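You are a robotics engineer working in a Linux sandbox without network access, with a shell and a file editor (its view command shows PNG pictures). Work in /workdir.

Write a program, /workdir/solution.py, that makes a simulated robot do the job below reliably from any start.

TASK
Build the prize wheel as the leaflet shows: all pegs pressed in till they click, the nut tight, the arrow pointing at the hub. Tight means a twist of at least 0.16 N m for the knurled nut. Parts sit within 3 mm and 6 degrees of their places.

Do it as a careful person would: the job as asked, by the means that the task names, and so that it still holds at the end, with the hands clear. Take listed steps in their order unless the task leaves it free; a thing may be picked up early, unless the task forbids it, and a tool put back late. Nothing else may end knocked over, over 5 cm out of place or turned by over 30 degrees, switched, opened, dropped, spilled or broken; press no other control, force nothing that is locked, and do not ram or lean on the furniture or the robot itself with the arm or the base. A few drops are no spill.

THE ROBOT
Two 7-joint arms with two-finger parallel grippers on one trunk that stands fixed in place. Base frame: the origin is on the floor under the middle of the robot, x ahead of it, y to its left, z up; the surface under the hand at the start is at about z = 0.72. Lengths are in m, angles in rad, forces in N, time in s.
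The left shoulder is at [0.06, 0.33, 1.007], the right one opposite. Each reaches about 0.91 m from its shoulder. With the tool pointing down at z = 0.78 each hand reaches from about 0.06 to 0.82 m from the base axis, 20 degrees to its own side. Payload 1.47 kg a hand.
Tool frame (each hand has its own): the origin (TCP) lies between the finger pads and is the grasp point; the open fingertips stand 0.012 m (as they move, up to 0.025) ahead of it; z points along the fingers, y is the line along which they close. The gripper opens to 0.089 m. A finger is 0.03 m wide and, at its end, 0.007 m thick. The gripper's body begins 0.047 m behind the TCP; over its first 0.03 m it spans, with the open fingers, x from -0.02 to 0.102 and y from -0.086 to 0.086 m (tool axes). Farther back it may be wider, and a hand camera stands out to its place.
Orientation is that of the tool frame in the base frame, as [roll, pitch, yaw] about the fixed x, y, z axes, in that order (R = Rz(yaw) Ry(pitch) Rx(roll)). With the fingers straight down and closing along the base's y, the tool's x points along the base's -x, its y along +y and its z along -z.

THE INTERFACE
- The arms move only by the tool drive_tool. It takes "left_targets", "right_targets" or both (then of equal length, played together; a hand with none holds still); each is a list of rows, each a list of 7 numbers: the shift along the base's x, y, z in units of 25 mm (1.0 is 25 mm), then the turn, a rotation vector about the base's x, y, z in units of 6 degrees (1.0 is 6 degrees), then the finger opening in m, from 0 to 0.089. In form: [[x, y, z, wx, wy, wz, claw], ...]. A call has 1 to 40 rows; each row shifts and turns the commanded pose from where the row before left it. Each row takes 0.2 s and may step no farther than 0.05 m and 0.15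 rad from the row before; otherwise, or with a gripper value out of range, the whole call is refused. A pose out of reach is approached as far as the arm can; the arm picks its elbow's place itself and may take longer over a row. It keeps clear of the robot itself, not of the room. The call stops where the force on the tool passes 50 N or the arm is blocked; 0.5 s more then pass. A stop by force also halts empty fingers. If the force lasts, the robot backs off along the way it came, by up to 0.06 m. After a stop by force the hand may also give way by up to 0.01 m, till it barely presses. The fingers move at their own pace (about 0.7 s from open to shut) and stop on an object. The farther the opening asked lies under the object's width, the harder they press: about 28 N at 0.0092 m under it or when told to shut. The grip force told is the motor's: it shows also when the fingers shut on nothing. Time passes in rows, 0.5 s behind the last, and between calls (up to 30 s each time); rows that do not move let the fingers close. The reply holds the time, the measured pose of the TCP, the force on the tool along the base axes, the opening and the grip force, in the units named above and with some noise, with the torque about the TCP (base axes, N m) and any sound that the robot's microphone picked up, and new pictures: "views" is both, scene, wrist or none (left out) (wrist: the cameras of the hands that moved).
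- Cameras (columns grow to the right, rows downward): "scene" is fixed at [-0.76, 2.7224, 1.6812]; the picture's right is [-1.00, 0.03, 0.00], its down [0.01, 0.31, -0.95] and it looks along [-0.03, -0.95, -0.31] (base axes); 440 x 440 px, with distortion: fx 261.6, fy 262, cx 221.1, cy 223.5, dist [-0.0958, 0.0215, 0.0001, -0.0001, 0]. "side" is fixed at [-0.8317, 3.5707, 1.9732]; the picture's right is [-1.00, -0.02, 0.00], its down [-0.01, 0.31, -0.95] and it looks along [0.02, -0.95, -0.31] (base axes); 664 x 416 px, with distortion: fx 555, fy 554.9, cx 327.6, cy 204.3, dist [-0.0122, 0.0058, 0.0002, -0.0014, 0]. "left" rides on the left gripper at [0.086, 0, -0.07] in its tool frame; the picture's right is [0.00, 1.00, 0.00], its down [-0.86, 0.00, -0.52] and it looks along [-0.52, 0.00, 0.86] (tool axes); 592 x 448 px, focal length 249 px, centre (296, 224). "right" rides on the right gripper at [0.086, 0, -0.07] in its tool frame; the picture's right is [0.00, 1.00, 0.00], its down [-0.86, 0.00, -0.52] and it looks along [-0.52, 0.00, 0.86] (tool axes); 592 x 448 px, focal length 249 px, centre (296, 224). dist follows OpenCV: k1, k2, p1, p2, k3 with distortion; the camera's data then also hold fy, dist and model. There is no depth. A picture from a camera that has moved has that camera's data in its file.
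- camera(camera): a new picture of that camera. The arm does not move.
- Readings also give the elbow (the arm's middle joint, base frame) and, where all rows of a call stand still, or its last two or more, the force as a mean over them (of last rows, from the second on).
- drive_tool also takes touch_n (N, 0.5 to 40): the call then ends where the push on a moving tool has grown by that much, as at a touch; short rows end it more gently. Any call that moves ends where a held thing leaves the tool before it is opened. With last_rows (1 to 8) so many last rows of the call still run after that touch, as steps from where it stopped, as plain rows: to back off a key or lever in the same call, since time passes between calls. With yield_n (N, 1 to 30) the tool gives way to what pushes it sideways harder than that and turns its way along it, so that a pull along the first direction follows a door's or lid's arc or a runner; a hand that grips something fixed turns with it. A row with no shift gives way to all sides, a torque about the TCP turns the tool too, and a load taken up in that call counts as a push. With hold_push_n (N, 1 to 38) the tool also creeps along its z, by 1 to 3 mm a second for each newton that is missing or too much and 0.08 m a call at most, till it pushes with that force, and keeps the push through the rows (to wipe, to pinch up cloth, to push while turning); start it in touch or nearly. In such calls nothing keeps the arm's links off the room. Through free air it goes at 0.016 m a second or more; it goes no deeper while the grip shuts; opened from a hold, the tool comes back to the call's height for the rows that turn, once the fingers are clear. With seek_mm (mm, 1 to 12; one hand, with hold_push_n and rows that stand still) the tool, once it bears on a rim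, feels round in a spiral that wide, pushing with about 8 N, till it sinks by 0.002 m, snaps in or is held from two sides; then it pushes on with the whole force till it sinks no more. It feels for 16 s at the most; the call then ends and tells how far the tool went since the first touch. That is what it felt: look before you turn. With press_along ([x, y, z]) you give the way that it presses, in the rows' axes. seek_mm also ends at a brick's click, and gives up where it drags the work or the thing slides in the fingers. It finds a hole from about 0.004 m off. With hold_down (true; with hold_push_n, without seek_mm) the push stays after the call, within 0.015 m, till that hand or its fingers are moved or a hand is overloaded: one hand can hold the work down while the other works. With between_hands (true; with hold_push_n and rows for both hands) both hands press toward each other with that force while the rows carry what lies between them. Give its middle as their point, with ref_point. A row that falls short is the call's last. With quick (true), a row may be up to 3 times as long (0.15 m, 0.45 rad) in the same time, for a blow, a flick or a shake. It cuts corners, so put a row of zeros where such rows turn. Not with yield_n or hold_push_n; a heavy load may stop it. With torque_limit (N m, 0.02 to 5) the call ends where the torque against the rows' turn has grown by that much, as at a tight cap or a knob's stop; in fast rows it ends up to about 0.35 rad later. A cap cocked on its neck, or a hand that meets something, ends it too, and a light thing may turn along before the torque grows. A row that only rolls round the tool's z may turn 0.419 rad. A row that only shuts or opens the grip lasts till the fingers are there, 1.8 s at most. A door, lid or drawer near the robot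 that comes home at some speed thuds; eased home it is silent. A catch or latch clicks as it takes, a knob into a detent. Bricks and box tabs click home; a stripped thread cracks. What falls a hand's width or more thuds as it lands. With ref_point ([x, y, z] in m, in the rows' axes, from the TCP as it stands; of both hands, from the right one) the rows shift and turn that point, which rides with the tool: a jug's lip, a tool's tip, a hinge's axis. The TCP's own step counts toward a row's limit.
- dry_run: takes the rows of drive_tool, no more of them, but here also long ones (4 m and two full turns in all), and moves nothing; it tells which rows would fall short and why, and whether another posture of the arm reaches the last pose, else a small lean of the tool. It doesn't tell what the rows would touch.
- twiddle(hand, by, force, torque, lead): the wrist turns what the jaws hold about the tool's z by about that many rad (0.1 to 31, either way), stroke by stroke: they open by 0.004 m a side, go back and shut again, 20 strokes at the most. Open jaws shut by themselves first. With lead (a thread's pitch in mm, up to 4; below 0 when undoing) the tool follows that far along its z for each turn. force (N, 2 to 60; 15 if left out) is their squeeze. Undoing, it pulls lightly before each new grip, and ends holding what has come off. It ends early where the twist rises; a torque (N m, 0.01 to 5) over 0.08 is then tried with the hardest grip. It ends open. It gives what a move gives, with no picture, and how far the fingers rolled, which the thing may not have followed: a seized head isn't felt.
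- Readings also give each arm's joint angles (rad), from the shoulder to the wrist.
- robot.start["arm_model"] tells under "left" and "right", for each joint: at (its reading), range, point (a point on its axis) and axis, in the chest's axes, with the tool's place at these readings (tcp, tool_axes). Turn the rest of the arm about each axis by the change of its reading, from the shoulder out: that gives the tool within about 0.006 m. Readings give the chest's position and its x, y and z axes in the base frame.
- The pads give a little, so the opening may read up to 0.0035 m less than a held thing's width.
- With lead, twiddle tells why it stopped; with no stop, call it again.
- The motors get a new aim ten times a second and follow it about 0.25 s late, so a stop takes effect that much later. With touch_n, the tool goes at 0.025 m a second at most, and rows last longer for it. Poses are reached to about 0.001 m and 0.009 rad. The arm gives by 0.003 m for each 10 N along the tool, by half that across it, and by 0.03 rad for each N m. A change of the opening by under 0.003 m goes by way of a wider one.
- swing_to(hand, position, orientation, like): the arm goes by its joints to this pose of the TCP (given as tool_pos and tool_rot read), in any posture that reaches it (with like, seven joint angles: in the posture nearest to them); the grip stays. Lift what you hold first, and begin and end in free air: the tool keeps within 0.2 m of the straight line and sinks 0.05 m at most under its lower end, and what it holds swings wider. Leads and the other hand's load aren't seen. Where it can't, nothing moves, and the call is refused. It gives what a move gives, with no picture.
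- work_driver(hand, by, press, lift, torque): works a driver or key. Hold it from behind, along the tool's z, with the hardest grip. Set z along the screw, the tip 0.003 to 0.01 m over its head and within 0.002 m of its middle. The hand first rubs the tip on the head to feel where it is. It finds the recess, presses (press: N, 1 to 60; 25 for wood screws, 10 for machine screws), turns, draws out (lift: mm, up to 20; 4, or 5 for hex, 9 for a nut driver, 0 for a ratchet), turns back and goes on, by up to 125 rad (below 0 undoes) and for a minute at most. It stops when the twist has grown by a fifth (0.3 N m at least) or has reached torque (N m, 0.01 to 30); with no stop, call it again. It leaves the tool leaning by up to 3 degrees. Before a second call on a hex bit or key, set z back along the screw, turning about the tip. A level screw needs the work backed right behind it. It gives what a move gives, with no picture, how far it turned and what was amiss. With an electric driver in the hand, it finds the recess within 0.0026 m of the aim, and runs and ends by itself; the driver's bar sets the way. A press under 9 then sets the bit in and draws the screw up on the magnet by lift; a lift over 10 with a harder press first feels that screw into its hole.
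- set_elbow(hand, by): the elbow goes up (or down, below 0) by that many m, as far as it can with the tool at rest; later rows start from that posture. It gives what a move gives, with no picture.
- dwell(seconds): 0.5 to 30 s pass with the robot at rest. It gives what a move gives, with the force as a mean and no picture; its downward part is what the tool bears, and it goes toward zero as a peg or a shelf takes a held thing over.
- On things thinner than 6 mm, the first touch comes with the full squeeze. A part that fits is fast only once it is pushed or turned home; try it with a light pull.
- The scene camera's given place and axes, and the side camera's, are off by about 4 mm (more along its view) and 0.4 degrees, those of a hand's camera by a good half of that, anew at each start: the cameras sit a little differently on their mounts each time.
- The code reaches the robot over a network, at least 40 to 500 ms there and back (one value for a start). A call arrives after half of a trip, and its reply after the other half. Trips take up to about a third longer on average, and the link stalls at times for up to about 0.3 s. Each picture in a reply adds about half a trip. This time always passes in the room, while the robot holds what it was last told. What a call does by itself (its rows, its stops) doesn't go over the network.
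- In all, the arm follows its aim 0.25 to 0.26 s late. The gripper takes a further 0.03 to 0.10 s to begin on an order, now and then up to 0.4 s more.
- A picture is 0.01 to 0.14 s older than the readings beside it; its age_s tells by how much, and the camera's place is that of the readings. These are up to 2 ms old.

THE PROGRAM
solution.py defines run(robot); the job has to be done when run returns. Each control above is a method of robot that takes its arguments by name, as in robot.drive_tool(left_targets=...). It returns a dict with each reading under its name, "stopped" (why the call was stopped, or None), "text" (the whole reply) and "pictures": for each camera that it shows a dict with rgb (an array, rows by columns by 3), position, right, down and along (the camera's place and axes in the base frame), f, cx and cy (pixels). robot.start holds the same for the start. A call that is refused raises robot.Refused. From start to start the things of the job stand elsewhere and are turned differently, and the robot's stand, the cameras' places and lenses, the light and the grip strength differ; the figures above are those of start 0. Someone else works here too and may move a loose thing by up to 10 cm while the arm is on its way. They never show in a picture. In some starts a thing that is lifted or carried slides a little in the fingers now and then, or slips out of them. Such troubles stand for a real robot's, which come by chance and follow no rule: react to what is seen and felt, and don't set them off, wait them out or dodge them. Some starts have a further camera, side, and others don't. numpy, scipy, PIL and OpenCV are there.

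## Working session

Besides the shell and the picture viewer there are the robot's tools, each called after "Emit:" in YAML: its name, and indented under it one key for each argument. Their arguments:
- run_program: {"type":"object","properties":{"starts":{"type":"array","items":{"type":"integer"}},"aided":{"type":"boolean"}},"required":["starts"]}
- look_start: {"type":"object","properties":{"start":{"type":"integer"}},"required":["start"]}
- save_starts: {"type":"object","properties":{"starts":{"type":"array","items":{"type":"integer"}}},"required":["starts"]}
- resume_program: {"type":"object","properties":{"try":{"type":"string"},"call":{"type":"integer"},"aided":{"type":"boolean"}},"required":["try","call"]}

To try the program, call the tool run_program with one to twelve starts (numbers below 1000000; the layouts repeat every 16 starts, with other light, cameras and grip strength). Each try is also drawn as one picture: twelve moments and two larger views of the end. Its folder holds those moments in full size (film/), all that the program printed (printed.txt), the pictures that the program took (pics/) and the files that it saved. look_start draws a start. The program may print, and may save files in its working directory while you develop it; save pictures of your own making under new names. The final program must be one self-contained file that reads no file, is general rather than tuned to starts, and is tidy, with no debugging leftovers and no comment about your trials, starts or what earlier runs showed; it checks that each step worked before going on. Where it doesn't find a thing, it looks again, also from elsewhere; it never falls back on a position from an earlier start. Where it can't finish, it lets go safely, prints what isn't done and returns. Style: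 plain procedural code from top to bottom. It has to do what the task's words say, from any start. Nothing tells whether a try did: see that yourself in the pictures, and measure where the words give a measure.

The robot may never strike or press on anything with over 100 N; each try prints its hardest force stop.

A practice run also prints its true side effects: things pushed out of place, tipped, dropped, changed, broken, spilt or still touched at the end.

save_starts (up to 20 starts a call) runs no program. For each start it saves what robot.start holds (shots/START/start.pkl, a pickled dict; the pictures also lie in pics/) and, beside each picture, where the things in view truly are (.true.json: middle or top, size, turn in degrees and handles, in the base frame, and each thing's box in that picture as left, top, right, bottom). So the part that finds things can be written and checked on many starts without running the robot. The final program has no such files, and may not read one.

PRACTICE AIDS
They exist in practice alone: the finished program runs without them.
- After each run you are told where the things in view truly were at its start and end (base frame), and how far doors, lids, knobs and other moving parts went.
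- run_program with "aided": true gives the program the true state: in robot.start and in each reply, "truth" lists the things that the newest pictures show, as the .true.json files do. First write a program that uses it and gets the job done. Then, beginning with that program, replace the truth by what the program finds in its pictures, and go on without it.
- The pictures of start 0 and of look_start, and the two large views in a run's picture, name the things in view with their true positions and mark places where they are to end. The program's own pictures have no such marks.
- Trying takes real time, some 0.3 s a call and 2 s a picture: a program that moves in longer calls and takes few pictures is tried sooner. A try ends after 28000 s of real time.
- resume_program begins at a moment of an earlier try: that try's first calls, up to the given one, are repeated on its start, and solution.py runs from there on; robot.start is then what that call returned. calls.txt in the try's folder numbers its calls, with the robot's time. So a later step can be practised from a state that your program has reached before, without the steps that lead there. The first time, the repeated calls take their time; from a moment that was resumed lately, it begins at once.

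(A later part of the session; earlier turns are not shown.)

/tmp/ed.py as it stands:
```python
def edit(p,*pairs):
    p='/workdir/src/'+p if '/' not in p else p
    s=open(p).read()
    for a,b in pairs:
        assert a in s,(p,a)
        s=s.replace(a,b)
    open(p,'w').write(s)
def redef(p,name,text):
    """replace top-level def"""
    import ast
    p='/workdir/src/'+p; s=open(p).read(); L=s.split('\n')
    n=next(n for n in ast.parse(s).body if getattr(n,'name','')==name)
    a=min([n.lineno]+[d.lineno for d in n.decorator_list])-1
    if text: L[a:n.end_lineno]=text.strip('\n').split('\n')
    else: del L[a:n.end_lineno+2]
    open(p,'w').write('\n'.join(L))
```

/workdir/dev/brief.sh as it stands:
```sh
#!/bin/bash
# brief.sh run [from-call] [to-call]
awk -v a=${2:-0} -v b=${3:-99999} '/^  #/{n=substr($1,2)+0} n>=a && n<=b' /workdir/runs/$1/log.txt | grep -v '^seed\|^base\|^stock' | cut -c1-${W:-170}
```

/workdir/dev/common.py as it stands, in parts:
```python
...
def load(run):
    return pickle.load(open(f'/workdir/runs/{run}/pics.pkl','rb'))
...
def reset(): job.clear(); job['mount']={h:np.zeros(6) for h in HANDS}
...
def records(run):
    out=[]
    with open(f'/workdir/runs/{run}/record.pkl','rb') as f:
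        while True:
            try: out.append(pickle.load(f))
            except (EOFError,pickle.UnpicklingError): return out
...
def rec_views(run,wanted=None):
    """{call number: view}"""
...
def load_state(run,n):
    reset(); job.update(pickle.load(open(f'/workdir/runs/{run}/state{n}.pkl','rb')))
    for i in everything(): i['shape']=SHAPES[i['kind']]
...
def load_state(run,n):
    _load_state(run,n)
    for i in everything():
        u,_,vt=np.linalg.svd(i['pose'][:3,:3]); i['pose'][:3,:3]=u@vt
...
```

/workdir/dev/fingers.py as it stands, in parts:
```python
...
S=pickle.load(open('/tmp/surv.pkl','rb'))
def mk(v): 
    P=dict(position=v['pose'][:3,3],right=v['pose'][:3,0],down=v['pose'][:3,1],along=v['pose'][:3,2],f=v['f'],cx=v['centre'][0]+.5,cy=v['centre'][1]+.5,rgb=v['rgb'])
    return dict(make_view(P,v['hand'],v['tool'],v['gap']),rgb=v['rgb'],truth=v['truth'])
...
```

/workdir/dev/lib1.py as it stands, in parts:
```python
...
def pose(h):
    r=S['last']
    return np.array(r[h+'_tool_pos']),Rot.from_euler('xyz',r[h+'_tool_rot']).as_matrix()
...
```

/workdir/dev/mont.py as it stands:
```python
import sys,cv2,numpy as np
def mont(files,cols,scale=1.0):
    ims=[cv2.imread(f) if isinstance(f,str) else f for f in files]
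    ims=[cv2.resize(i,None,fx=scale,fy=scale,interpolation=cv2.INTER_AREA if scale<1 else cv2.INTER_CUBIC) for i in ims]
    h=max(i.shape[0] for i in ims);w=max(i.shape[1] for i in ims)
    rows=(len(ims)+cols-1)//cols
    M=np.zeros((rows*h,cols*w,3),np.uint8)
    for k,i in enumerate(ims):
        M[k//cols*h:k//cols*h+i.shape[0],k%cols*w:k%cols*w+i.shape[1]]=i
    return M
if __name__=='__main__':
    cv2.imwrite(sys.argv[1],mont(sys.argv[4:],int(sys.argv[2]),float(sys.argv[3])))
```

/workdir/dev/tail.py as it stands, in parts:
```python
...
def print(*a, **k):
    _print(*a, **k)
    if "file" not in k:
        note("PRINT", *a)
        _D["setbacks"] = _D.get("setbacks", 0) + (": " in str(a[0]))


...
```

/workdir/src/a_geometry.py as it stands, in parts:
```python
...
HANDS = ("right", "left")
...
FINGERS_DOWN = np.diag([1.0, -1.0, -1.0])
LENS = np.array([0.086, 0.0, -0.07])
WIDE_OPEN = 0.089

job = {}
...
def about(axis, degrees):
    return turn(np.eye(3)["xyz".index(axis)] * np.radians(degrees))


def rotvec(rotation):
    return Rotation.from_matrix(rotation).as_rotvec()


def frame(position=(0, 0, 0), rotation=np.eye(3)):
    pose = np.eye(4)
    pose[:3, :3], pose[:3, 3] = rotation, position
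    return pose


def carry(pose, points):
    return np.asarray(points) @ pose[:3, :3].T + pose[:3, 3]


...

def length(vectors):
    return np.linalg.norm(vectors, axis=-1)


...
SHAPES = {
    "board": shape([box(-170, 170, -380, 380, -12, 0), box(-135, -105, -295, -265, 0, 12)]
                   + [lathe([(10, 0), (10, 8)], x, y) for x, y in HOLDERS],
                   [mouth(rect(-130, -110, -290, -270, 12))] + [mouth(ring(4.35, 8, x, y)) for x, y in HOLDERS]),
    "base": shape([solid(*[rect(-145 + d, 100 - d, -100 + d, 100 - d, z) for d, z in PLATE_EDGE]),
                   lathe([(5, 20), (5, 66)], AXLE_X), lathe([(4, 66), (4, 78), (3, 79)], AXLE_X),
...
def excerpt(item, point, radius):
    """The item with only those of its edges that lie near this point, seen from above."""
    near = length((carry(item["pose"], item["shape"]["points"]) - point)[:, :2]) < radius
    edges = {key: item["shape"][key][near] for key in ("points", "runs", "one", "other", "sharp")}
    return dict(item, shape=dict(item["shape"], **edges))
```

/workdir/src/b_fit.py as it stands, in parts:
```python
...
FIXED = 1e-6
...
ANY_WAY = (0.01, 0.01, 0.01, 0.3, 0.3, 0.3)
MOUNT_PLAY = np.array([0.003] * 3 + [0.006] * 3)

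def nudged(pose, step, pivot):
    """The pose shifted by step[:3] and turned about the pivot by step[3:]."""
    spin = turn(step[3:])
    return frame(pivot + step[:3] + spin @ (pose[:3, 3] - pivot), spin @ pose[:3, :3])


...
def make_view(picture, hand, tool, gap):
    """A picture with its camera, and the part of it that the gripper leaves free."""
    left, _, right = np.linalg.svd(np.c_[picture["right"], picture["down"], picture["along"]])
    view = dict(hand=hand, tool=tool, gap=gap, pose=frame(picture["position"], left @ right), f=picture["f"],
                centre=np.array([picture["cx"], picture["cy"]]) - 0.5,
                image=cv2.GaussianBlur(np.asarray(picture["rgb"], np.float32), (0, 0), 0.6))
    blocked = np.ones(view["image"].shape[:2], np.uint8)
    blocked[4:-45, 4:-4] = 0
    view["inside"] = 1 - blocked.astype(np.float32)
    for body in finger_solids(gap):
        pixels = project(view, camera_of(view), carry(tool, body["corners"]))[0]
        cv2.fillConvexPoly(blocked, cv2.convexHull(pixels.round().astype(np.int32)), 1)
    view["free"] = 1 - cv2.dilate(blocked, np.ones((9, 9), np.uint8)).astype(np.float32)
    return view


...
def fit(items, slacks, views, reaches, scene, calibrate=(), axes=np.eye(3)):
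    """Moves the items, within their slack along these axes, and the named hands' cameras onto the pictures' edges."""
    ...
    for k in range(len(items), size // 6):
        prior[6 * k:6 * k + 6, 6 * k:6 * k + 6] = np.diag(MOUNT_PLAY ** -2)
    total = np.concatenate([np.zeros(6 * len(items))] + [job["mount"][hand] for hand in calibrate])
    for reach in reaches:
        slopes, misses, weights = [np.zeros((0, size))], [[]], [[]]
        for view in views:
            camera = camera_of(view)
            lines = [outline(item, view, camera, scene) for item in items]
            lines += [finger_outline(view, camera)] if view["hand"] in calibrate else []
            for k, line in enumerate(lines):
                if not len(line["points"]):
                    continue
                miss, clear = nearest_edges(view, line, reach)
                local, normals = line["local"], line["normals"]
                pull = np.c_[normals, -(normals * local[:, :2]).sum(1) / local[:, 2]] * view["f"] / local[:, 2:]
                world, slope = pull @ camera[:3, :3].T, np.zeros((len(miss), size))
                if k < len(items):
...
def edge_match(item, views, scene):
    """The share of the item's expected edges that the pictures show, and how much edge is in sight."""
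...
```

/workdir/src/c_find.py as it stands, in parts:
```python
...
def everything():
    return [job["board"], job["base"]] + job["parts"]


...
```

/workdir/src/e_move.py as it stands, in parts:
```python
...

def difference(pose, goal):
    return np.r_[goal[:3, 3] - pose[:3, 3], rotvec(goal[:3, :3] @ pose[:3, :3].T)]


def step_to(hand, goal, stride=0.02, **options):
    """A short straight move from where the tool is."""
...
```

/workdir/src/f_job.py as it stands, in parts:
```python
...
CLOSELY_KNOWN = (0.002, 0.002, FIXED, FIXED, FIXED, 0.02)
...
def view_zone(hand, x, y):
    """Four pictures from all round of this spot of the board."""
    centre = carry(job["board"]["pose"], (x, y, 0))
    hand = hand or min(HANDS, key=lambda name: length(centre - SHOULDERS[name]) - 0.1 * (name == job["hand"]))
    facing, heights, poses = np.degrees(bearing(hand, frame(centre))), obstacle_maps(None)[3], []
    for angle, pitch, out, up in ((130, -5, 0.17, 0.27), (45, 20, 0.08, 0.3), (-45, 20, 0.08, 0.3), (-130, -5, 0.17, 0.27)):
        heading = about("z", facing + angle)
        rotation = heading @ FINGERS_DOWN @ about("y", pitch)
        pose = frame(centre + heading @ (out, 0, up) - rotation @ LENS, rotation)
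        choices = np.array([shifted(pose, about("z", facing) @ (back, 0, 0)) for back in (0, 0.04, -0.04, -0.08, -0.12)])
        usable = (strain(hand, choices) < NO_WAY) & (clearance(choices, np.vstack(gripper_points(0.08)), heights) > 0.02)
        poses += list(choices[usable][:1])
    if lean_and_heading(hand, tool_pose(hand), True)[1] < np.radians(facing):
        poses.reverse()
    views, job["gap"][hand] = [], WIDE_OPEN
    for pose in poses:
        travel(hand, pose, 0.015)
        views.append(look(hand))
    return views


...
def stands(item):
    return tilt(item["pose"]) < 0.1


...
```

```bash
cd /workdir/dev && ./py - <<'EOF'
from common import *
import os
def M_of(P,r,h):
    u,_,vt=np.linalg.svd(np.c_[P['right'],P['down'],P['along']])
    return inverse(frame(r[h+'_tool_pos'],Rotation.from_euler('xyz',r[h+'_tool_rot']).as_matrix()))@frame(P['position'],u@vt)
N=frame((0.086,0,-0.07),about('y',-31)@about('z',90))
print(N.round(3))
A=[]
for s in range(16):
    r=pickle.load(open(f'/workdir/shots/{s}/start.pkl','rb'))
    for h in HANDS:
        d=difference(N,M_of(r['pictures'][h],r,h)); A.append(np.r_[d[:3]*1000,np.degrees(d[3:])])
print('start',np.mean(A,0).round(3),np.std(A,0).round(3)); print(r['pictures']['left']['position'],r['pictures']['left']['along'],r['pictures']['left']['f'])
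G={}
for d in glob.glob('/workdir/runs/014*'):
    last=None
    for name,a,r in records(os.path.basename(d)):
        if not isinstance(r,dict): continue
        if name=='camera':
            h=a['camera']; dd=difference(N,M_of(r['pictures'][h],last[2],h)); n=len(last[1].get(h+'_targets',[]))
            G.setdefault((bool(last[1].get('quick')),n>1),[]).append(np.r_[dd[:3]*1000,np.degrees(dd[3:])])
        else: last=(name,a,r)
for k,v in G.items(): print(k,len(v),np.mean(v,0).round(2),np.std(v,0).round(2))
EOF
```

```text
[[ 0.    -0.857 -0.515  0.086]
 [ 1.     0.     0.     0.   ]
 [ 0.    -0.515  0.857 -0.07 ]
 [ 0.     0.     0.     1.   ]]
start [-0.43  -0.013 -0.395 -0.016 -0.133  0.014] [0.384 0.372 0.187 0.053 0.067 0.052]
[0.3015 0.0611 1.154 ] [ 0.5177 -0.0024 -0.8555] 249.0
(True, True) 269 [-0.36  0.   -0.43  0.01 -0.13  0.  ] [0.44 0.46 0.25 0.07 0.07 0.08]
(False, True) 120 [-0.4   0.1  -0.38  0.   -0.17  0.  ] [0.42 0.53 0.26 0.07 0.07 0.06]
(False, False) 86 [-0.41 -0.07 -0.6   0.01 -0.11  0.01] [0.48 0.53 0.49 0.08 0.08 0.05]
```

```bash
cd /workdir/dev && cat > /tmp/a.py <<'EOF'
from fingers import *
import common
N=frame((0.0856,0,-0.0704),about('y',-31.13)@about('z',90))
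reset()
common.finger_outline=lambda v,c: dict(points=[])
for run,d in list(S.items())[4:]:
    out=[]
    for share in (0,0.5,1):
        load_state(run,d['n']); views=[mk(v) for v in d['views']]
        for v in views:
            dd=difference(v['pose'],v['tool']@N)*share; v['pose']=nudged(v['pose'],dd,v['pose'][:3,3])
        large=[job['board']]; standing=[i for i in job['parts'] if stands(i)]
        fit(large + standing, [CLOSELY_KNOWN] * len(large) + [(0.002, 0.002, 0.001, FIXED, FIXED, 0.1)] * len(standing), views,(3, 2, 2, 2), everything(), HANDS)
        em=[edge_match(i,views,everything()) for i in large+standing]
        out.append(round(sum(a*b for a,b in em)/sum(b for a,b in em),3))
    print(run,out)
EOF
./py /tmp/a.py
```

```text
013_start0 [np.float64(0.689), np.float64(0.689), np.float64(0.686)]
013_start11 [np.float64(0.718), np.float64(0.713), np.float64(0.705)]
013_start4 [np.float64(0.687), np.float64(0.691), np.float64(0.688)]
013_start7 [np.float64(0.73), np.float64(0.729), np.float64(0.723)]
014_start0 [np.float64(0.689), np.float64(0.696), np.float64(0.687)]
014_start10 [np.float64(0.724), np.float64(0.729), np.float64(0.729)]
014_start12 [np.float64(0.702), np.float64(0.708), np.float64(0.71)]
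014_start13 [np.float64(0.714), np.float64(0.718), np.float64(0.715)]
014_start2 [np.float64(0.706), np.float64(0.708), np.float64(0.7)]
014_start5 [np.float64(0.743), np.float64(0.741), np.float64(0.732)]
014_start7 [np.float64(0.732), np.float64(0.73), np.float64(0.717)]
014_start8 [np.float64(0.71), np.float64(0.714), np.float64(0.711)]
```

```bash
cd /workdir/dev && cat > /tmp/a.py <<'EOF'
from common import *
import os
N=frame((0.0856,0,-0.0704),about('y',-31.13)@about('z',90))
X=[];Y=[]
for d in sorted(glob.glob('/workdir/runs/01[234]*')):
    run=os.path.basename(d)
    ns=sorted(int(os.path.basename(f)[5:-4]) for f in glob.glob(d+'/state*.pkl'))
    load_state(run,ns[0]); V=rec_views(run); rows=[]
    for n,v in V.items():
        if n<ns[0] or v['hand']!='right' or v['tool'][2,3]>0.87: continue
        load=max(k for k in ns if k<=n); job.update(pickle.load(open(f'{d}/state{load}.pkl','rb')))
        for i in everything(): i['shape']=SHAPES[i['kind']]
        b=job['board']; p=v['tool'][:3,3]; loc=carry(inverse(b['pose']),p)
        if not -0.26<loc[1]<-0.12: continue
        e=excerpt(b,p,0.075); k=e['shape']['points'][:,2]>0.007
        e['shape']={**e['shape'],**{q:e['shape'][q][k] for q in ("points","runs","one","other","sharp")}}
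        fit([e],[(0.003,0.003,FIXED,FIXED,FIXED,FIXED)],[v],(4,3,2,2),job['parts'])
        sc,am=edge_match(e,[v],job['parts'])
        if am<40 or sc<0.5: continue
        tgt=np.r_[p[:2],0.74]; disc=carry(v['pose']@inverse(v['tool']@N),tgt)-tgt
        ray=tgt-v['pose'][:3,3]; disc=disc-ray*disc[2]/ray[2]
        rows.append(((e['pose'][:2,3]-b['pose'][:2,3])*1000,disc[:2]*1000,v['tool'][:2,:2]))
    if len(rows)<5: continue
    y=np.concatenate([r[0] for r in rows]); x=np.concatenate([r[1] for r in rows]); B=np.vstack([np.c_[np.eye(2),r[2]] for r in rows])
    P=np.eye(len(y))-B@np.linalg.pinv(B); x,y=P@x,P@y
    print(run,len(rows),'sx',x.std().round(2),'sy',y.std().round(2),'slope',(x@y/(x@x)).round(2))
    X+=list(x);Y+=list(y)
X,Y=np.array(X),np.array(Y); s=X@Y/(X@X); print(s,X.std(),Y.std(),(Y-s*X).std(),(Y-X).std())
EOF
./py /tmp/a.py
```

```text
012_start1 6 sx 0.13 sy 0.14 slope 0.7
013_start7 7 sx 0.13 sy 0.18 slope 0.23
014_start0 6 sx 0.21 sy 0.19 slope 0.59
014_start7 7 sx 0.16 sy 0.2 slope 0.53
0.5270142720676356 0.16198081095757552 0.17855988169680173 0.15683189532064287 0.17454524378609598
```

```bash
cd /workdir && W=250 dev/brief.sh 014_start5 21 95 | grep -v '^miss\|camera\|^in seat' | head -70; W=250 dev/brief.sh 014_start8 21 28
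```

```text
rig [(array([0.6097, 0.1406, 0.732 ]), np.float64(0.66)), (array([0.6102, 0.14  , 0.732 ]), np.float64(0.61))] {'right': array([-1.6, -1.8, -1.2, -1.2, -0.4, -0.7]), 'left': array([ 1.4,  0.3, -1.4, -4.3,  2.4,  0.1])}
===== bush call 21 cpu 31
plan bush left cost 0.76 to seat 0 lean 0 pitch 0
  #22 63.5 drive l 7 {'quick': True} [0.6939 0.2754 0.7927] [ 179.9    0.1 -100.6] F [-0.5, -0.2, -0.8] g 0.0387 0.1 
hover bush 0.66 [-0.76 -0.07 -0.  ]
  #24 65.5 drive l 1  [0.6938 0.2753 0.7777] [ 180.    -0.2 -101.1] F [0.8, -0.3, 0.8] g 0.0387 0.1 
  #25 67.2 drive l 5 {'touch_n': 4} [0.6949 0.2748 0.7604] [-180.    -0.2 -100.5] F [-0.4, 0.9, 0.3] g 0.0387 0.1 
  #26 68.1 drive l 1  [0.6934 0.2755 0.759 ] [-179.9    0.3 -101.1] F [-0.1, 0.3, 0.0] g 0.0387 0.0 
  #27 69.9 drive l 1  [0.6937 0.2754 0.7594] [-179.8    0.3 -101.1] F [-1.3, -0.2, 2.6] g 0.0263 27.9 
gripped bush 0.0263 27.9 [ 0.2 -0.2 20.1]
  #28 72.6 drive l 11  [0.6335 0.2084 0.8509] [-179.6    0.  -103.4] F [0.9, -3.5, 0.6] g 0.015 0.1 {'stopped': 'stopped in row 9 (left hand): the held thing left the tool; the commanded pose is now the measured one', 'stopped in row 9 (left hand)': 
PRINT Setback: the fingers are empty
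  #29 74.2 drive l 4 {'quick': True} [0.572  0.1655 0.9403] [-179.9    5.2 -141.5] F [0.4, -0.1, 0.0] g 0.0888 0.0 
  #31 77.0 drive l 8 {'quick': True} [0.6487 0.1894 0.9363] [179.7 -20.1 -57. ] F [0.3, 0.3, 0.1] g 0.0888 0.1 
  #33 79.5 drive l 8 {'quick': True} [0.6518 0.2201 0.9353] [179.9 -19.7  33.5] F [0.2, 0.0, 0.9] g 0.0888 0.1 
  #35 82.2 drive l 8 {'quick': True} [0.5965 0.2774 0.9396] [-180.     4.9  117.9] F [-0.2, -0.3, 0.8] g 0.0888 0.1 
===== bush call 36 cpu 34
plan bush left cost 0.83 to seat 0 lean 0 pitch 0
  #37 86.2 drive l 7 {'quick': True} [0.6965 0.2719 0.7939] [-179.9    0.1   76. ] F [-0.3, 0.2, -0.5] g 0.0387 0.1 
hover bush 0.71 [-0.12  0.17 -0.  ]
  #39 87.3 drive l 1  [0.6973 0.2736 0.7779] [179.9   0.1  76.5] F [-0.4, 0.2, 1.1] g 0.0387 0.0 
  #40 89.0 drive l 5 {'touch_n': 4} [0.6954 0.274  0.7584] [180.   -0.4  76.5] F [0.2, 0.2, 1.1] g 0.0387 0.0 
  #41 90.0 drive l 1  [0.6954 0.274  0.7584] [180.   -0.4  76.5] F [-0.3, 0.3, 0.5] g 0.026 28.0 
gripped bush 0.026 28.0 [-0.7  0.8 19.1]
  #42 92.4 drive l 11  [0.6611 0.235  0.8523] [179.7  -0.2  75.6] F [0.3, -1.3, 0.4] g 0.0148 0.0 {'stopped': 'stopped in row 8 (left hand): the held thing left the tool; the commanded pose is now the measured one', 'stopped in row 8 (left hand)': 't
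PRINT Setback: the fingers are empty
  #43 94.2 drive l 4 {'quick': True} [0.6104 0.306  0.9398] [-179.9    4.7  121.1] F [-0.9, -0.9, 0.3] g 0.0891 0.0 
  #45 96.8 drive l 8 {'quick': True} [0.6674 0.2482 0.9369] [-179.8  -19.6   35.6] F [-0.2, 0.9, 0.4] g 0.0891 0.0 
  #47 99.4 drive l 8 {'quick': True} [0.6625 0.2153 0.9369] [180.  -20.2 -54.3] F [-0.6, 0.0, 0.3] g 0.0891 0.1 
  #49 102.0 drive l 8 {'quick': True} [0.5907 0.183  0.9391] [-179.8    4.9 -138.9] F [-0.1, -0.3, -0.4] g 0.0891 0.0 
===== bush call 50 cpu 37
plan bush left cost 0.93 to seat 0 lean 0 pitch 0
  #51 106.0 drive l 7 {'quick': True} [0.6932 0.2747 0.7932] [ 179.8    0.2 -103.1] F [0.0, 0.5, -0.4] g 0.0392 0.0 
      truth: bush [0.747 0.246 0.738] T0 y102.0 err[-53.   28.5  -0. ]
hover bush 0.01 [0.78 0.97 0.  ]
PRINT Setback: the bush isn't where it was
  #53 108.5 drive l 7 {'quick': True} [0.5946 0.2196 0.9381] [-179.9    5.2 -135.4] F [-0.7, -0.5, 0.4] g 0.0887 0.1 
  #55 111.2 drive l 8 {'quick': True} [0.6639 0.2588 0.939 ] [179.8 -20.2 -50.1] F [-0.7, 0.1, -0.2] g 0.0887 0.0 
  #57 113.8 drive l 8 {'quick': True} [0.6672 0.29   0.937 ] [179.9 -20.1  39.7] F [1.0, 0.1, 0.4] g 0.0887 0.1 
  #59 116.6 drive l 8 {'quick': True} [0.6035 0.3385 0.9399] [-179.8    5.   124.9] F [-0.1, -0.1, -0.3] g 0.0887 0.1 
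===== bush call 60 cpu 41
plan bush left cost 1.52 to seat 0 lean 0 pitch 0
  #61 124.1 drive l 20 {'quick': True} [0.7473 0.2483 0.7921] [ 180.     0.  -136.7] F [0.3, -0.6, 0.9] g 0.0385 0.1 
hover bush 0.68 [-0.22 -0.2  -0.  ]
  #63 126.1 drive l 1  [0.7485 0.2462 0.7767] [-179.9    0.  -136.7] F [0.1, 0.6, 0.0] g 0.0385 0.0 
  #64 127.7 drive l 5 {'touch_n': 4} [0.7466 0.2457 0.7602] [-179.9    0.1 -136.2] F [0.0, 0.6, 0.4] g 0.0385 0.1 
  #65 129.5 drive l 1  [0.7467 0.2458 0.7602] [-179.9    0.1 -136.2] F [0.0, 0.0, 0.3] g 0.0269 27.6 
gripped bush 0.0269 27.6 [-0.7  0.1 20.9]
  #66 132.8 drive l 12  [0.5666 0.1413 0.8535] [ 179.8   -0.2 -119.8] F [-0.9, 0.1, -0.2] g 0.0269 27.7 
      truth: HELD bush [0.567 0.141 0.831] T0 y118.0 err[-0.2  0.9  0.3]
in hand bush 0.73 [-0.55  0.16 -0.13] [0.  0.5 0. ]
in hand bush 0.76 [-0.68  0.19  0.03] [ 0.1  1.1 -0. ]
seat [0.5658 0.1413 0.758 ] [-0.1  -0.17 -0.  ]
  #68 134.2 drive l 1  [0.5648 0.1388 0.8428] [-179.6    0.6 -119.7] F [-0.3, 0.3, -0.3] g 0.0269 28.3 
  #69 135.0 drive l 1  [0.5649 0.139  0.8403] [-179.7    0.9 -120.1] F [-0.2, -0.3, -0.3] g 0.0269 28.0 
  #70 136.2 drive l 3  [0.5646 0.1388 0.8401] [-179.7    1.1 -120.3] F [0.4, 0.0, -0.4] g 0.0269 27.9 
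  #71 137.1 drive l 1  [0.5633 0.1384 0.8326] [-179.8    1.1 -120.3] F [0.0, -0.1, -0.8] g 0.0269 27.8 
plunge depth 6.5 [1.7 1.4]
  #72 140.0 drive l 28 {'touch_n': 3} [0.5643 0.139  0.8143] [-179.7    1.1 -120.3] F [0.9, 0.3, -1.2] g 0.0262 28.5 {'stopped': "stopped in row 11 (left hand): the force on the tool changed by as much as was asked; the commanded pose now lies on the
slide 34.2
press -0.0 [0.7 0.8] [-0.3  0.4  0.3] [ 0.5  0.3 -0.8]
  #73 140.9 drive l 1  [0.5642 0.1389 0.8144] [-179.6    1.2 -120.3] F [2.9, 1.6, -0.3] g 0.0262 27.6 
press 0.1 [0.8 0.9] [-0.3  0.6  0.3] [2.5 1.6 0.1]
  #74 141.7 drive l 1  [0.5642 0.1389 0.8108] [-179.7    1.1 -120.3] F [1.6, 0.4, -0.6] g 0.0262 27.5 
press -3.5 [0.8 0.9] [-0.3  0.4  0.3] [ 1.2  0.4 -0.2]
  #75 142.6 drive l 1  [0.5641 0.139  0.8093] [-179.7    1.1 -120.3] F [0.7, -0.7, -0.1] g 0.0262 27.8 
press -5.0 [0.9 0.8] [-0.3  0.4  0.3] [ 0.3 -0.7  0.3]
  #76 146.4 drive l 16 {'touch_n': 3} [0.5644 0.1387 0.7809] [-179.7    1.1 -120.3] F [0.4, 0.0, 0.9] g 0.0262 28.0 {'stopped': "stopped in row 16 (left hand): the force on the tool changed by as much as was asked; the commanded pose now lies on the 
slide 0.8
  #77 147.4 drive l 1  [0.5644 0.1387 0.7809] [-179.7    1.1 -120.3] F [1.1, 0.4, -0.2] g 0.0391 0.0 
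  #21 camera l pic 7
in seat bush []
rig [(array([0.6101, 0.1395, 0.732 ]), np.float64(0.65)), (array([0.6114, 0.1375, 0.732 ]), np.float64(0.47))] {'right': array([-0.6,  2. , -1.6, -1.7, -1.9, -2.4]), 'left': array([ 0.1, -0.1,  1.8, -2.5,  0.2, -4.9])}
===== bush call 21 cpu 40
plan bush left cost 1.69 to seat 0 lean 4 pitch 4
  #22 68.4 drive l 8 {'quick': True} [0.7538 0.2067 0.7947] [ 179.9    4.2 -147.4] F [-0.2, -0.1, 0.6] g 0.039 0.0 
  #23 camera l pic 8
      truth: arrow [ 0.747 -0.111  0.739] T0 y-154.0 err[ 2.2 -0.7 -0. ]
hover bush 0.73 [-1.17  0.72  0.  ]
  #24 70.5 drive l 1  [0.755  0.2068 0.7769] [-179.9    3.9 -147.9] F [-0.4, -0.9, 0.3] g 0.039 0.2 
  #25 72.7 drive l 4 {'touch_n': 4} [0.7531 0.2084 0.7602] [-180.     3.9 -147.4] F [-0.2, -0.3, -0.6] g 0.039 0.1 
  #26 73.8 drive l 1  [0.7531 0.2085 0.7601] [-180.     3.9 -147.4] F [-0.9, -0.2, 0.2] g 0.0276 20.0 
gripped bush 0.0276 20.0 [ 0.4 -0.7 19.8]
  #27 76.3 drive l 12  [0.7107 0.1933 0.8518] [-179.8    4.  -141.5] F [-0.7, -0.6, -0.7] g 0.0146 0.2 {'stopped': 'stopped in row 8 (left hand): the held thing left the tool; the commanded pose is now the measured one', 'stopped in row 8 (left hand)
PRINT Setback: the fingers are empty
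  #28 78.0 drive l 4 {'quick': True} [0.5927 0.1439 0.9419] [ 180.     5.1 -143.2] F [0.3, -1.0, -0.2] g 0.0887 0.1 
```

```bash
cd /workdir && for r in runs/01[234]_*; do echo $r $(awk '/===== nut/{exit} /^base/{printf "%s %s%s%s| ",$2,$4,$5,$NF}' $r/log.txt | cut -c1-230); done; W=150 dev/brief.sh 014_start8 58 129 | grep -v '^miss\|drive\|camera' | head -70
```

```text
runs/012_start1 0.58 [0.61060.0401-0.2| 0.58 [0.61040.0404-0.2| 0.64 [0.61020.0404-0.0| 0.56 [0.610.0397-0.0| 0.55 [0.610.0394-0.2|
runs/012_start3 0.59 [0.610.04060.0| 0.59 [0.61010.0404-0.3| 0.57 [0.60970.0406-0.3| 0.59 [0.61080.03990.0| 0.55 [0.61020.0401-0.1|
runs/012_start6 0.59 [0.6099-0.1| 0.65 [0.6102-0.0| 0.61 [0.6106-0.1| 0.62 [0.61020.3| 0.62 [0.61020.2| 0.6 [0.61030.2| 0.6 [0.61020.1|
runs/012_start9 0.62 [0.61120.04070.0| 0.62 [0.61120.0409-0.1| 0.6 [0.61110.0406-0.1| 0.64 [0.61090.04030.1| 0.62 [0.61110.04020.1|
runs/013_start0 0.56 [0.60910.09-0.1| 0.59 [0.60970.0905-0.3| 0.58 [0.60960.0908-0.3| 0.6 [0.60980.0909-0.5| 0.55 [0.610.0909-0.3|
runs/013_start11 0.58 [0.66060.0889-0.1| 0.62 [0.66050.0892-0.1| 0.66 [0.66060.0891-0.1| 0.62 [0.66090.089-0.1| 0.56 [0.66090.0893-0.0| 0.74 [0.66120.0896-0.2| 0.61 [0.66050.08910.2|
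runs/013_start4 0.55 [0.60980.13950.0| 0.6 [0.61020.1398-0.1| 0.62 [0.61010.1398-0.1| 0.46 [0.60950.14190.7| 0.55 [0.61020.1395-0.0|
runs/013_start7 0.59 [0.6095-0.0| 0.66 [0.61-0.1| 0.59 [0.60980.0| 0.59 [0.60980.1| 0.65 [0.6099-0.1| 0.58 [0.6103-0.2| 0.58 [0.6101-0.2|
runs/014_start0 0.56 [0.60920.0899-0.1| 0.58 [0.60990.0907-0.2| 0.61 [0.60990.0904-0.3| 0.66 [0.60950.0909-0.2| 0.62 [0.60970.0905-0.2|
runs/014_start10 0.61 [0.6093-0.1| 0.63 [0.6098-0.0| 0.61 [0.6097-0.2| 0.73 [0.6102-0.4| 0.62 [0.6101-0.3|
runs/014_start12 0.58 [0.61070.1393-0.0| 0.66 [0.61040.13940.0| 0.69 [0.61040.13960.0| 0.57 [0.61010.14110.8| 0.65 [0.61060.13940.2|
runs/014_start13 0.58 [0.60970.0391-0.0| 0.59 [0.60940.03920.0| 0.61 [0.60930.03940.1| 0.58 [0.610.03870.2| 0.74 [0.60950.03910.1| 0.59 [0.60990.0392-0.0|
runs/014_start2 0.56 [0.61030.0888-0.1| 0.63 [0.610.089-0.0| 0.63 [0.61020.08910.1| 0.61 [0.61090.0886-0.0| 0.56 [0.61060.089-0.1|
runs/014_start5 0.61 [0.61010.14020.0| 0.72 [0.61060.1402-0.2| 0.69 [0.61050.1402-0.1| 0.66 [0.61050.14010.0| 0.62 [0.61080.141-0.3| 0.67 [0.61050.1406-0.2| 0.64 [0.61040.13950.0|
runs/014_start7 0.49 [0.6101-0.2| 0.49 [0.60910.4| 0.57 [0.60740.5| 0.63 [0.61-0.4| 0.64 [0.6099-0.3| 0.4 [0.6084-0.8|
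runs/014_start8 0.51 [0.61140.13680.2| 0.6 [0.61020.139-0.1| 0.49 [0.61040.1394-0.1| 0.48 [0.6110.1406-0.4| 0.71 [0.60990.14160.4| 0.59 [0.61120.1407-1.1| 0.52 [0.61090.141-0.3|
      truth: HELD wheel [0.568 0.142 0.842] T0 y-90.0 err[-0.1 -1.   0. ]; arrow [ 0.747 -0.111  0.739] T0 y-154.0 err[ 2.2 -0.7 -0. ]
in hand wheel 0.59 [ 0.14 -0.19 -1.37] [ 0.2 -0.1  0.1]
in hand wheel 0.6 [ 0.1  -0.25 -1.56] [ 0.1 -0.1 -0.5]
seat [0.566  0.1409 0.764 ] [0. 0. 0.]
plunge depth 6.5 [0.4 0.4]
slide 38.6
press -0.0 [0.4 0.7] [0.  0.  0.2] [ 0.2 -0.2 -1.9]
press -0.6 [0.3 0.5] [0.1 0.1 0.4] [-2.  -2.   1.7]
press -3.0 [0.3 0.6] [0.1 0.1 0.4] [-1.2 -2.3  1.4]
press -3.0 [0.4 0.6] [0.1 0.2 0.4] [-0.9 -2.4  4.2]
press -3.0 [0.4 0.6] [0.1 0.2 0.2] [-1.7 -0.7  6.9]
press -3.1 [0.3 0.6] [0.1 0.2 0.4] [-3.1 -0.3  9.3]
slide 35.2
press -0.0 [1.1 0.3] [0.1 0.1 0.2] [ 1.7 -0.7 -1.7]
press -0.1 [0.9 0.2] [0.1 0.1 0.4] [-0.2 -1.8  1.2]
press -0.1 [0.8 0.2] [0.1 0.1 0.2] [-2.9 -1.1  7.9]
slide 35.1
press -0.0 [0.4 0.1] [0.  0.  0.2] [ 1.3 -0.4  0. ]
press -0.0 [ 0.4 -0. ] [0.1 0.1 0.4] [-0.2 -1.4  1.4]
press -0.1 [ 0.4 -0. ] [0.1 0.1 0.4] [-2.3 -1.5  5.8]
press -0.1 [0.3 0.1] [ 0.1 -0.   0.2] [-3.2 -0.5  9.7]
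slide 35.3
press -0.0 [-0.1  0.8] [0.  0.  0.2] [ 0.4 -0.2 -1.6]
press -0.1 [-0.3  1. ] [0.1 0.1 0.4] [-1.9 -0.8  3.3]
press -0.1 [-0.2  0.9] [0.1 0.2 0.4] [-0.4 -0.5  5.4]
press -0.1 [-0.3  1. ] [0.1 0.2 0.4] [-3.3  0.5  9.8]
slide 35.0
press -0.0 [ 0.9 -0.1] [ 0.3 -0.   0.4] [-0.2 -3.2  0.6]
press -0.1 [ 0.7 -0.1] [ 0.3 -0.1  0.4] [-3.7 -1.8  3.4]
press -0.1 [ 0.6 -0.1] [ 0.3 -0.   0.4] [-2.6 -0.3  7.2]
slide 35.5
press -0.0 [ 0.9 -0.7] [ 0.3 -0.   0.4] [ 0.4 -3.9 -2.6]
press -0.2 [ 0.9 -0.7] [ 0.3 -0.   0.4] [-1.4 -2.5  0.6]
press -0.3 [ 0.8 -0.7] [ 0.3 -0.   0.4] [-3.  -1.3  4.5]
press -0.3 [ 0.8 -0.6] [0.3 0.2 0.3] [-3.1  0.3  8. ]
slide 34.2
press -0.0 [0.7 0.7] [0.2 0.1 0.3] [-0.5  0.2 -2. ]
press 0.1 [0.3 0.8] [ 0.2 -0.2  0.4] [-2.7  1.3  3.4]
press -5.0 [1.  0.4] [ 0.3 -0.1  0.4] [-0.7 -0.8 -2.8]
      truth: HELD wheel [0.566 0.141 0.839] T1 y-90.0 err[ 0.2 -0.9  1.2]; arrow [ 0.747 -0.11   0.739] T0 y-154.0 err[ 2.2 -1.7 -0. ]
in hand wheel 0.59 [ 0.63  0.11 -0.27] [-0.3  0.7 -0.4]
in hand wheel 0.6 [ 0.61  0.05 -0.33] [-0.5  0.8 -0.3]
seat [0.566  0.1409 0.764 ] [0. 0. 0.]
plunge depth 5.9 [ 0.9 -0.1]
slide 35.2
press -0.0 [0.1 0.1] [ 0.4  0.1 -0. ] [0.  0.8 2.6]
press -0.0 [0.1 0.1] [ 0.4  0.2 -0. ] [0.1 1.1 4.9]
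press -0.0 [0.2 0.1] [ 0.4  0.3 -0. ] [-0.4 -0.5  6.7]
press -0.0 [0.2 0.1] [ 0.3  0.2 -0. ] [-1.2  1.1 11.4]
slide 34.2
press -0.0 [1.1 0.5] [0.4 0.2 0.1] [-0.3 -0.6  1.3]
press -2.7 [1.2 0.5] [0.5 0.1 0.1] [-0.6 -2.5  2.1]
press -4.2 [1.2 0.3] [0.6 0.1 0.1] [ 0.3 -1.9  1.9]
press -5.8 [0.9 0.6] [ 0.5 -0.1  0.1] [-1.6 -1.6  1.8]
slide 25.6
press -0.0 [1.2 0.7] [ 0.4  0.1 -0. ] [-0.1 -0.6  0.4]
press -1.4 [0.8 0.9] [ 0.4 -0.1  0.1] [-2.7 -1.3  1.8]
press -4.2 [0.7 0.7] [ 0.4 -0.1  0.1] [-2.  -1.7  1.7]
press -5.9 [0.9 0.8] [0.5 0.  0.1] [-1.1 -1.7  2.2]
slide 17.6
press -0.0 [1.  0.4] [0.5 0.1 0.1] [-0.7 -1.8  1. ]
press -1.8 [0.9 0.7] [ 0.4 -0.   0.1] [-1.8 -1.9  0.8]
press -3.4 [1.1 0.5] [0.5 0.1 0.1] [-1.7 -1.6  2.7]
press -5.3 [1.1 0.6] [0.5 0.1 0.1] [-0.9 -2.7  2.1]
slide 9.3
press -0.0 [1.1 0.4] [0.4 0.  0.1] [-0.7 -1.7 -0.7]
press -0.8 [0.7 0.6] [0.4 0.  0.1] [-3.2 -3.1  2.8]
press -2.6 [1.3 0.8] [0.5 0.2 0.1] [-1.8 -2.2  1.9]
press -4.8 [1.  0.5] [0.5 0.2 0.1] [-2.1 -2.9  0.8]
press -7.9 [0.9 0.7] [ 0.3  0.1 -0. ] [-1.  -0.1  2.3]
```

```bash
cd /workdir/dev && cat > /tmp/e1.py <<'EOF'
from ed import *
edit('b_fit.py',('''    left, _, right = np.linalg.svd(np.c_[picture["right"], picture["down"], picture["along"]])
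    view = dict(hand=hand, tool=tool, gap=gap, pose=frame(picture["position"], left @ right), f=picture["f"],
                centre=np.array([picture["cx"], picture["cy"]]) - 0.5,
                image=cv2.GaussianBlur(np.asarray(picture["rgb"], np.float32), (0, 0), 0.6))
''','''    left, _, right = np.linalg.svd(np.c_[picture["right"], picture["down"], picture["along"]])
    told = frame(picture["position"], left @ right) @ inverse(CAMERA)
    tool = nudged(tool, difference(tool, told) / 2, tool[:3, 3])
    view = dict(hand=hand, tool=tool, gap=gap, pose=tool @ CAMERA, f=picture["f"],
                centre=np.array([picture["cx"], picture["cy"]]) - 0.5,
                image=cv2.GaussianBlur(np.asarray(picture["rgb"], np.float32), (0, 0), 0.6))
'''),('''"""A picture with its camera, and the part of it that the gripper leaves free."""''',
'''"""A picture with its camera, placed between its own reading and the tool's, and the part that the gripper leaves free."""'''),
('''MOUNT_PLAY =''','''CAMERA = frame((0.0856, 0, -0.0704), about("y", -31.13) @ about("z", 90))
MOUNT_PLAY ='''),
('''if view["hand"] in calibrate else []''','''if view["hand"] in calibrate and reach < 5 else []'''))
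redef('e_move.py','difference','')
edit('a_geometry.py',('''def length(vectors):''','''def difference(pose, goal):
    return np.r_[goal[:3, 3] - pose[:3, 3], rotvec(goal[:3, :3] @ pose[:3, :3].T)]


def length(vectors):'''),('LENS = np.array([0.086, 0.0, -0.07])\n',''))
edit('f_job.py',('rotation @ LENS','rotation @ CAMERA[:3, 3]'))
EOF
./py /tmp/e1.py; grep -n LENS ../src/*.py; time ./py cal2.py 0 2 | tail -23
```

```text
[[[15.1, 52.27, 10.51], [15.01, 52.43, -3.22]], [[14.98, 53.27, -6.52], [15.01, 53.4, -26.46]], [[14.25, 50.8, 11.4], [14.21, 47.3, 11.38]], [[9.1, 45.94, 12.7], [-12.25, 45.91, 12.57]], [[-15.81, 45.34, 8.95], [-16.84, 45.8, -20.7]]]
012_start1 rms 0.29 0.28 mean [ 0.09 -0.21] fing [0.17 0.19] pegz 0.15 board [610.3  39.7] [ 0.5 -0.1  3.4  1.5  3.8  1.7] [ 0.3 -2.1 -0.1 -1.6 -5.3 -5.2]
012_start3 rms 0.44 0.27 mean [-0.17  0.16] fing [0.13 0.14] pegz -2.89 board [609.3  40.4] [-0.3  0.   2.3  2.6  1.4 -2.2] [ 0.3 -1.3 -1.6  1.5 -1.2 -2.2]
012_start6 rms 0.48 0.27 mean [ 0.02 -0.31] fing [0.32 0.19] pegz -1.44 board [610.  -60.2] [ 2.8 -0.3  0.9  2.   0.1 -0.4] [-2.4 -0.2  0.8  0.9  3.2  2.1]
012_start9 rms 0.77 0.35 mean [0.39 0.14] fing [0.28 0.18] pegz 0.08 board [610.2  40.3] [-0.4 -0.9 -5.4 -3.  -0.7  0.7] [-0.1 -1.8  1.4  2.2  0.3 -4.5]
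013_start0 rms 0.8 0.44 mean [-0.53  0.04] fing [0.1  0.18] pegz -3.18 board [608.8  90.3] [-0.2 -2.1  0.6 -5.2  0.7 -0.9] [-0.1 -0.3  1.9 -4.2  2.9  1.2]
013_start11 rms 0.74 0.52 mean [ 0.25 -0.61] fing [0.2  0.12] pegz 0.32 board [660.5  89.2] [ 2.3  1.4  0.4 -1.1  4.8 -1.4] [ 0.4  2.3 -2.  -2.6 -0.   3.1]
013_start4 rms 0.25 0.36 mean [ 0.11 -0.26] fing [0.17 0.2 ] pegz -1.57 board [609.5 139.9] [-0.9 -1.3 -0.8 -0.5  0.9 -1.4] [-1.6  0.8  0.7  0.8 -2.6 -0.1]
013_start7 rms 0.42 0.27 mean [-0.16  0.06] fing [0.1  0.29] pegz 0.07 board [609.2  -9.7] [ 0.2 -1.3  3.8  1.  -1.7 -4.3] [-3.  -0.2  2.1 -5.9  0.4  1.6]
014_start0 rms 0.81 0.48 mean [-0.6   0.01] fing [0.08 0.18] pegz -3.12 board [609.1  90. ] [-0.1 -2.   0.5 -5.   0.2 -0.2] [-0.1 -0.3  1.9 -4.3  2.9  2. ]
014_start10 rms 0.9 0.61 mean [-0.48 -0.65] fing [0.21 0.12] pegz -1.52 board [609.  -10.5] [-0.5 -0.9 -5.8 -1.   1.   0.4] [-0.6 -0.   1.5 -2.2 -0.4 -1.4]
014_start12 rms 0.5 0.37 mean [ 0.26 -0.33] fing [0.13 0.37] pegz 0.39 board [609.7 139.9] [-1.   1.3 -0.6  2.3 -0.4 -4.8] [ 2.5 -0.5 -4.2 -1.5  1.6  1.1]
014_start13 rms 0.66 0.49 mean [-0.17 -0.62] fing [0.14 0.25] pegz 0.13 board [609.9  39.4] [-0.5 -1.4 -0.9 -2.1 -3.5 -6.2] [-0.1  1.   3.2 -0.7 -0.7 -2. ]
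014_start2 rms 0.71 0.39 mean [ 0.03 -0.44] fing [0.32 0.22] pegz 0.03 board [610.4  89.4] [ 3.5 -1.   1.9 -3.5  0.7 -1.1] [-2.1 -0.2  2.9  0.3 -2.  -1.4]
014_start5 rms 0.45 0.34 mean [0.26 0.11] fing [0.34 0.23] pegz -1.66 board [609.5 140.2] [-1.9 -1.8 -1.9 -1.2  0.5 -1.5] [ 1.3  0.1 -1.8 -5.1  3.   0.8]
014_start7 rms 0.63 0.33 mean [-0.33  0.15] fing [0.08 0.29] pegz 0.08 board [609.2  -9.6] [ 0.2 -1.3  3.8  0.9 -1.5 -3.8] [-3.  -0.2  2.1 -6.1 -0.   1.9]
014_start8 rms 0.88 0.42 mean [ 0.22 -0.29] fing [0.15 0.15] pegz -0.13 board [610.6 139.5] [-0.2  1.4 -0.2 -3.5 -3.3 -3.1] [ 0.2 -0.9  3.4 -5.5 -0.2 -4.1]
0 [0.01 0.02] scatter 0.12 bend [-0.34  0.05  0.03  0.03  0.   -0.03 -0.05]
1 [0.02 0.02] scatter 0.19 bend [-0.04  0.02 -0.01  0.    0.   -0.02 -0.01]
2 [0.02 0.  ] scatter 0.11 bend [ 0.02  0.   -0.   -0.01  0.    0.01 -0.  ]
3 [0.03 0.02] scatter 0.08 bend [ 0.   -0.02  0.01  0.   -0.02  0.01 -0.  ]
4 [0.01 0.01] scatter 0.14 bend [ 0.02 -0.01  0.01 -0.   -0.01  0.01  0.01]
[[[15.1, 52.27, 10.51], [15.02, 52.44, -3.22]], [[14.99, 53.28, -6.52], [15.02, 53.4, -26.46]], [[14.24, 50.8, 11.39], [14.21, 47.3, 11.37]], [[9.1, 45.95, 12.69], [-12.25, 45.92, 12.57]], [[-15.81, 45.34, 8.95], [-16.84, 45.8, -20.7]]]
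real	1m26.348s
user	1m49.936s
sys	0m6.934s
```

```bash
cd /workdir/dev && ./py - <<'EOF'
from common import *
import os
for run in ('014_start0','014_start10','014_start2','014_start8','014_start13'):
    last=None; G={}
    for name,a,r in records(run):
        if not isinstance(r,dict): continue
        if name=='camera':
            h=a['camera']; P=r['pictures'][h]; u,_,vt=np.linalg.svd(np.c_[P['right'],P['down'],P['along']])
            T=frame(last[h+'_tool_pos'],Rotation.from_euler('xyz',last[h+'_tool_rot']).as_matrix())
            dd=difference(T,frame(P['position'],u@vt)@inverse(CAMERA))
            G.setdefault(h,[]).append(np.r_[dd[:3]*1000,np.degrees(dd[3:])])
        else: last=r
    for h,v in G.items(): print(run,h,len(v),np.mean(v,0).round(2),np.std(v,0).round(2))
EOF
```

```text
014_start0 right 31 [-0.71  0.29 -0.09  0.1   0.06 -0.06] [0.18 0.22 0.21 0.04 0.04 0.04]
014_start0 left 46 [-0.49  0.54  0.16  0.1   0.07 -0.04] [0.18 0.19 0.24 0.04 0.04 0.04]
014_start10 right 32 [ 0.01 -0.68 -0.02 -0.04  0.12 -0.02] [0.18 0.19 0.27 0.04 0.04 0.05]
014_start10 left 21 [-0.15 -0.58  0.19 -0.03  0.1  -0.04] [0.18 0.14 0.27 0.04 0.04 0.04]
014_start2 right 26 [ 0.35 -0.53 -0.07 -0.04 -0.03  0.01] [0.19 0.25 0.23 0.03 0.05 0.07]
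014_start2 left 28 [ 0.12 -0.52  0.1  -0.03 -0.05  0.04] [0.3  0.33 0.3  0.04 0.04 0.05]
014_start8 right 51 [ 0.02 -0.41 -0.    0.03 -0.1  -0.02] [0.26 0.32 0.42 0.05 0.05 0.06]
014_start8 left 16 [-0.13 -0.26  0.09  0.05 -0.09 -0.03] [0.17 0.15 0.17 0.04 0.05 0.04]
014_start13 right 25 [-0.2  -0.54 -0.1  -0.01  0.01  0.08] [0.22 0.28 0.19 0.04 0.04 0.06]
014_start13 left 36 [-0.29 -0.29  0.03 -0.04  0.02  0.08] [0.21 0.26 0.26 0.04 0.04 0.06]
```

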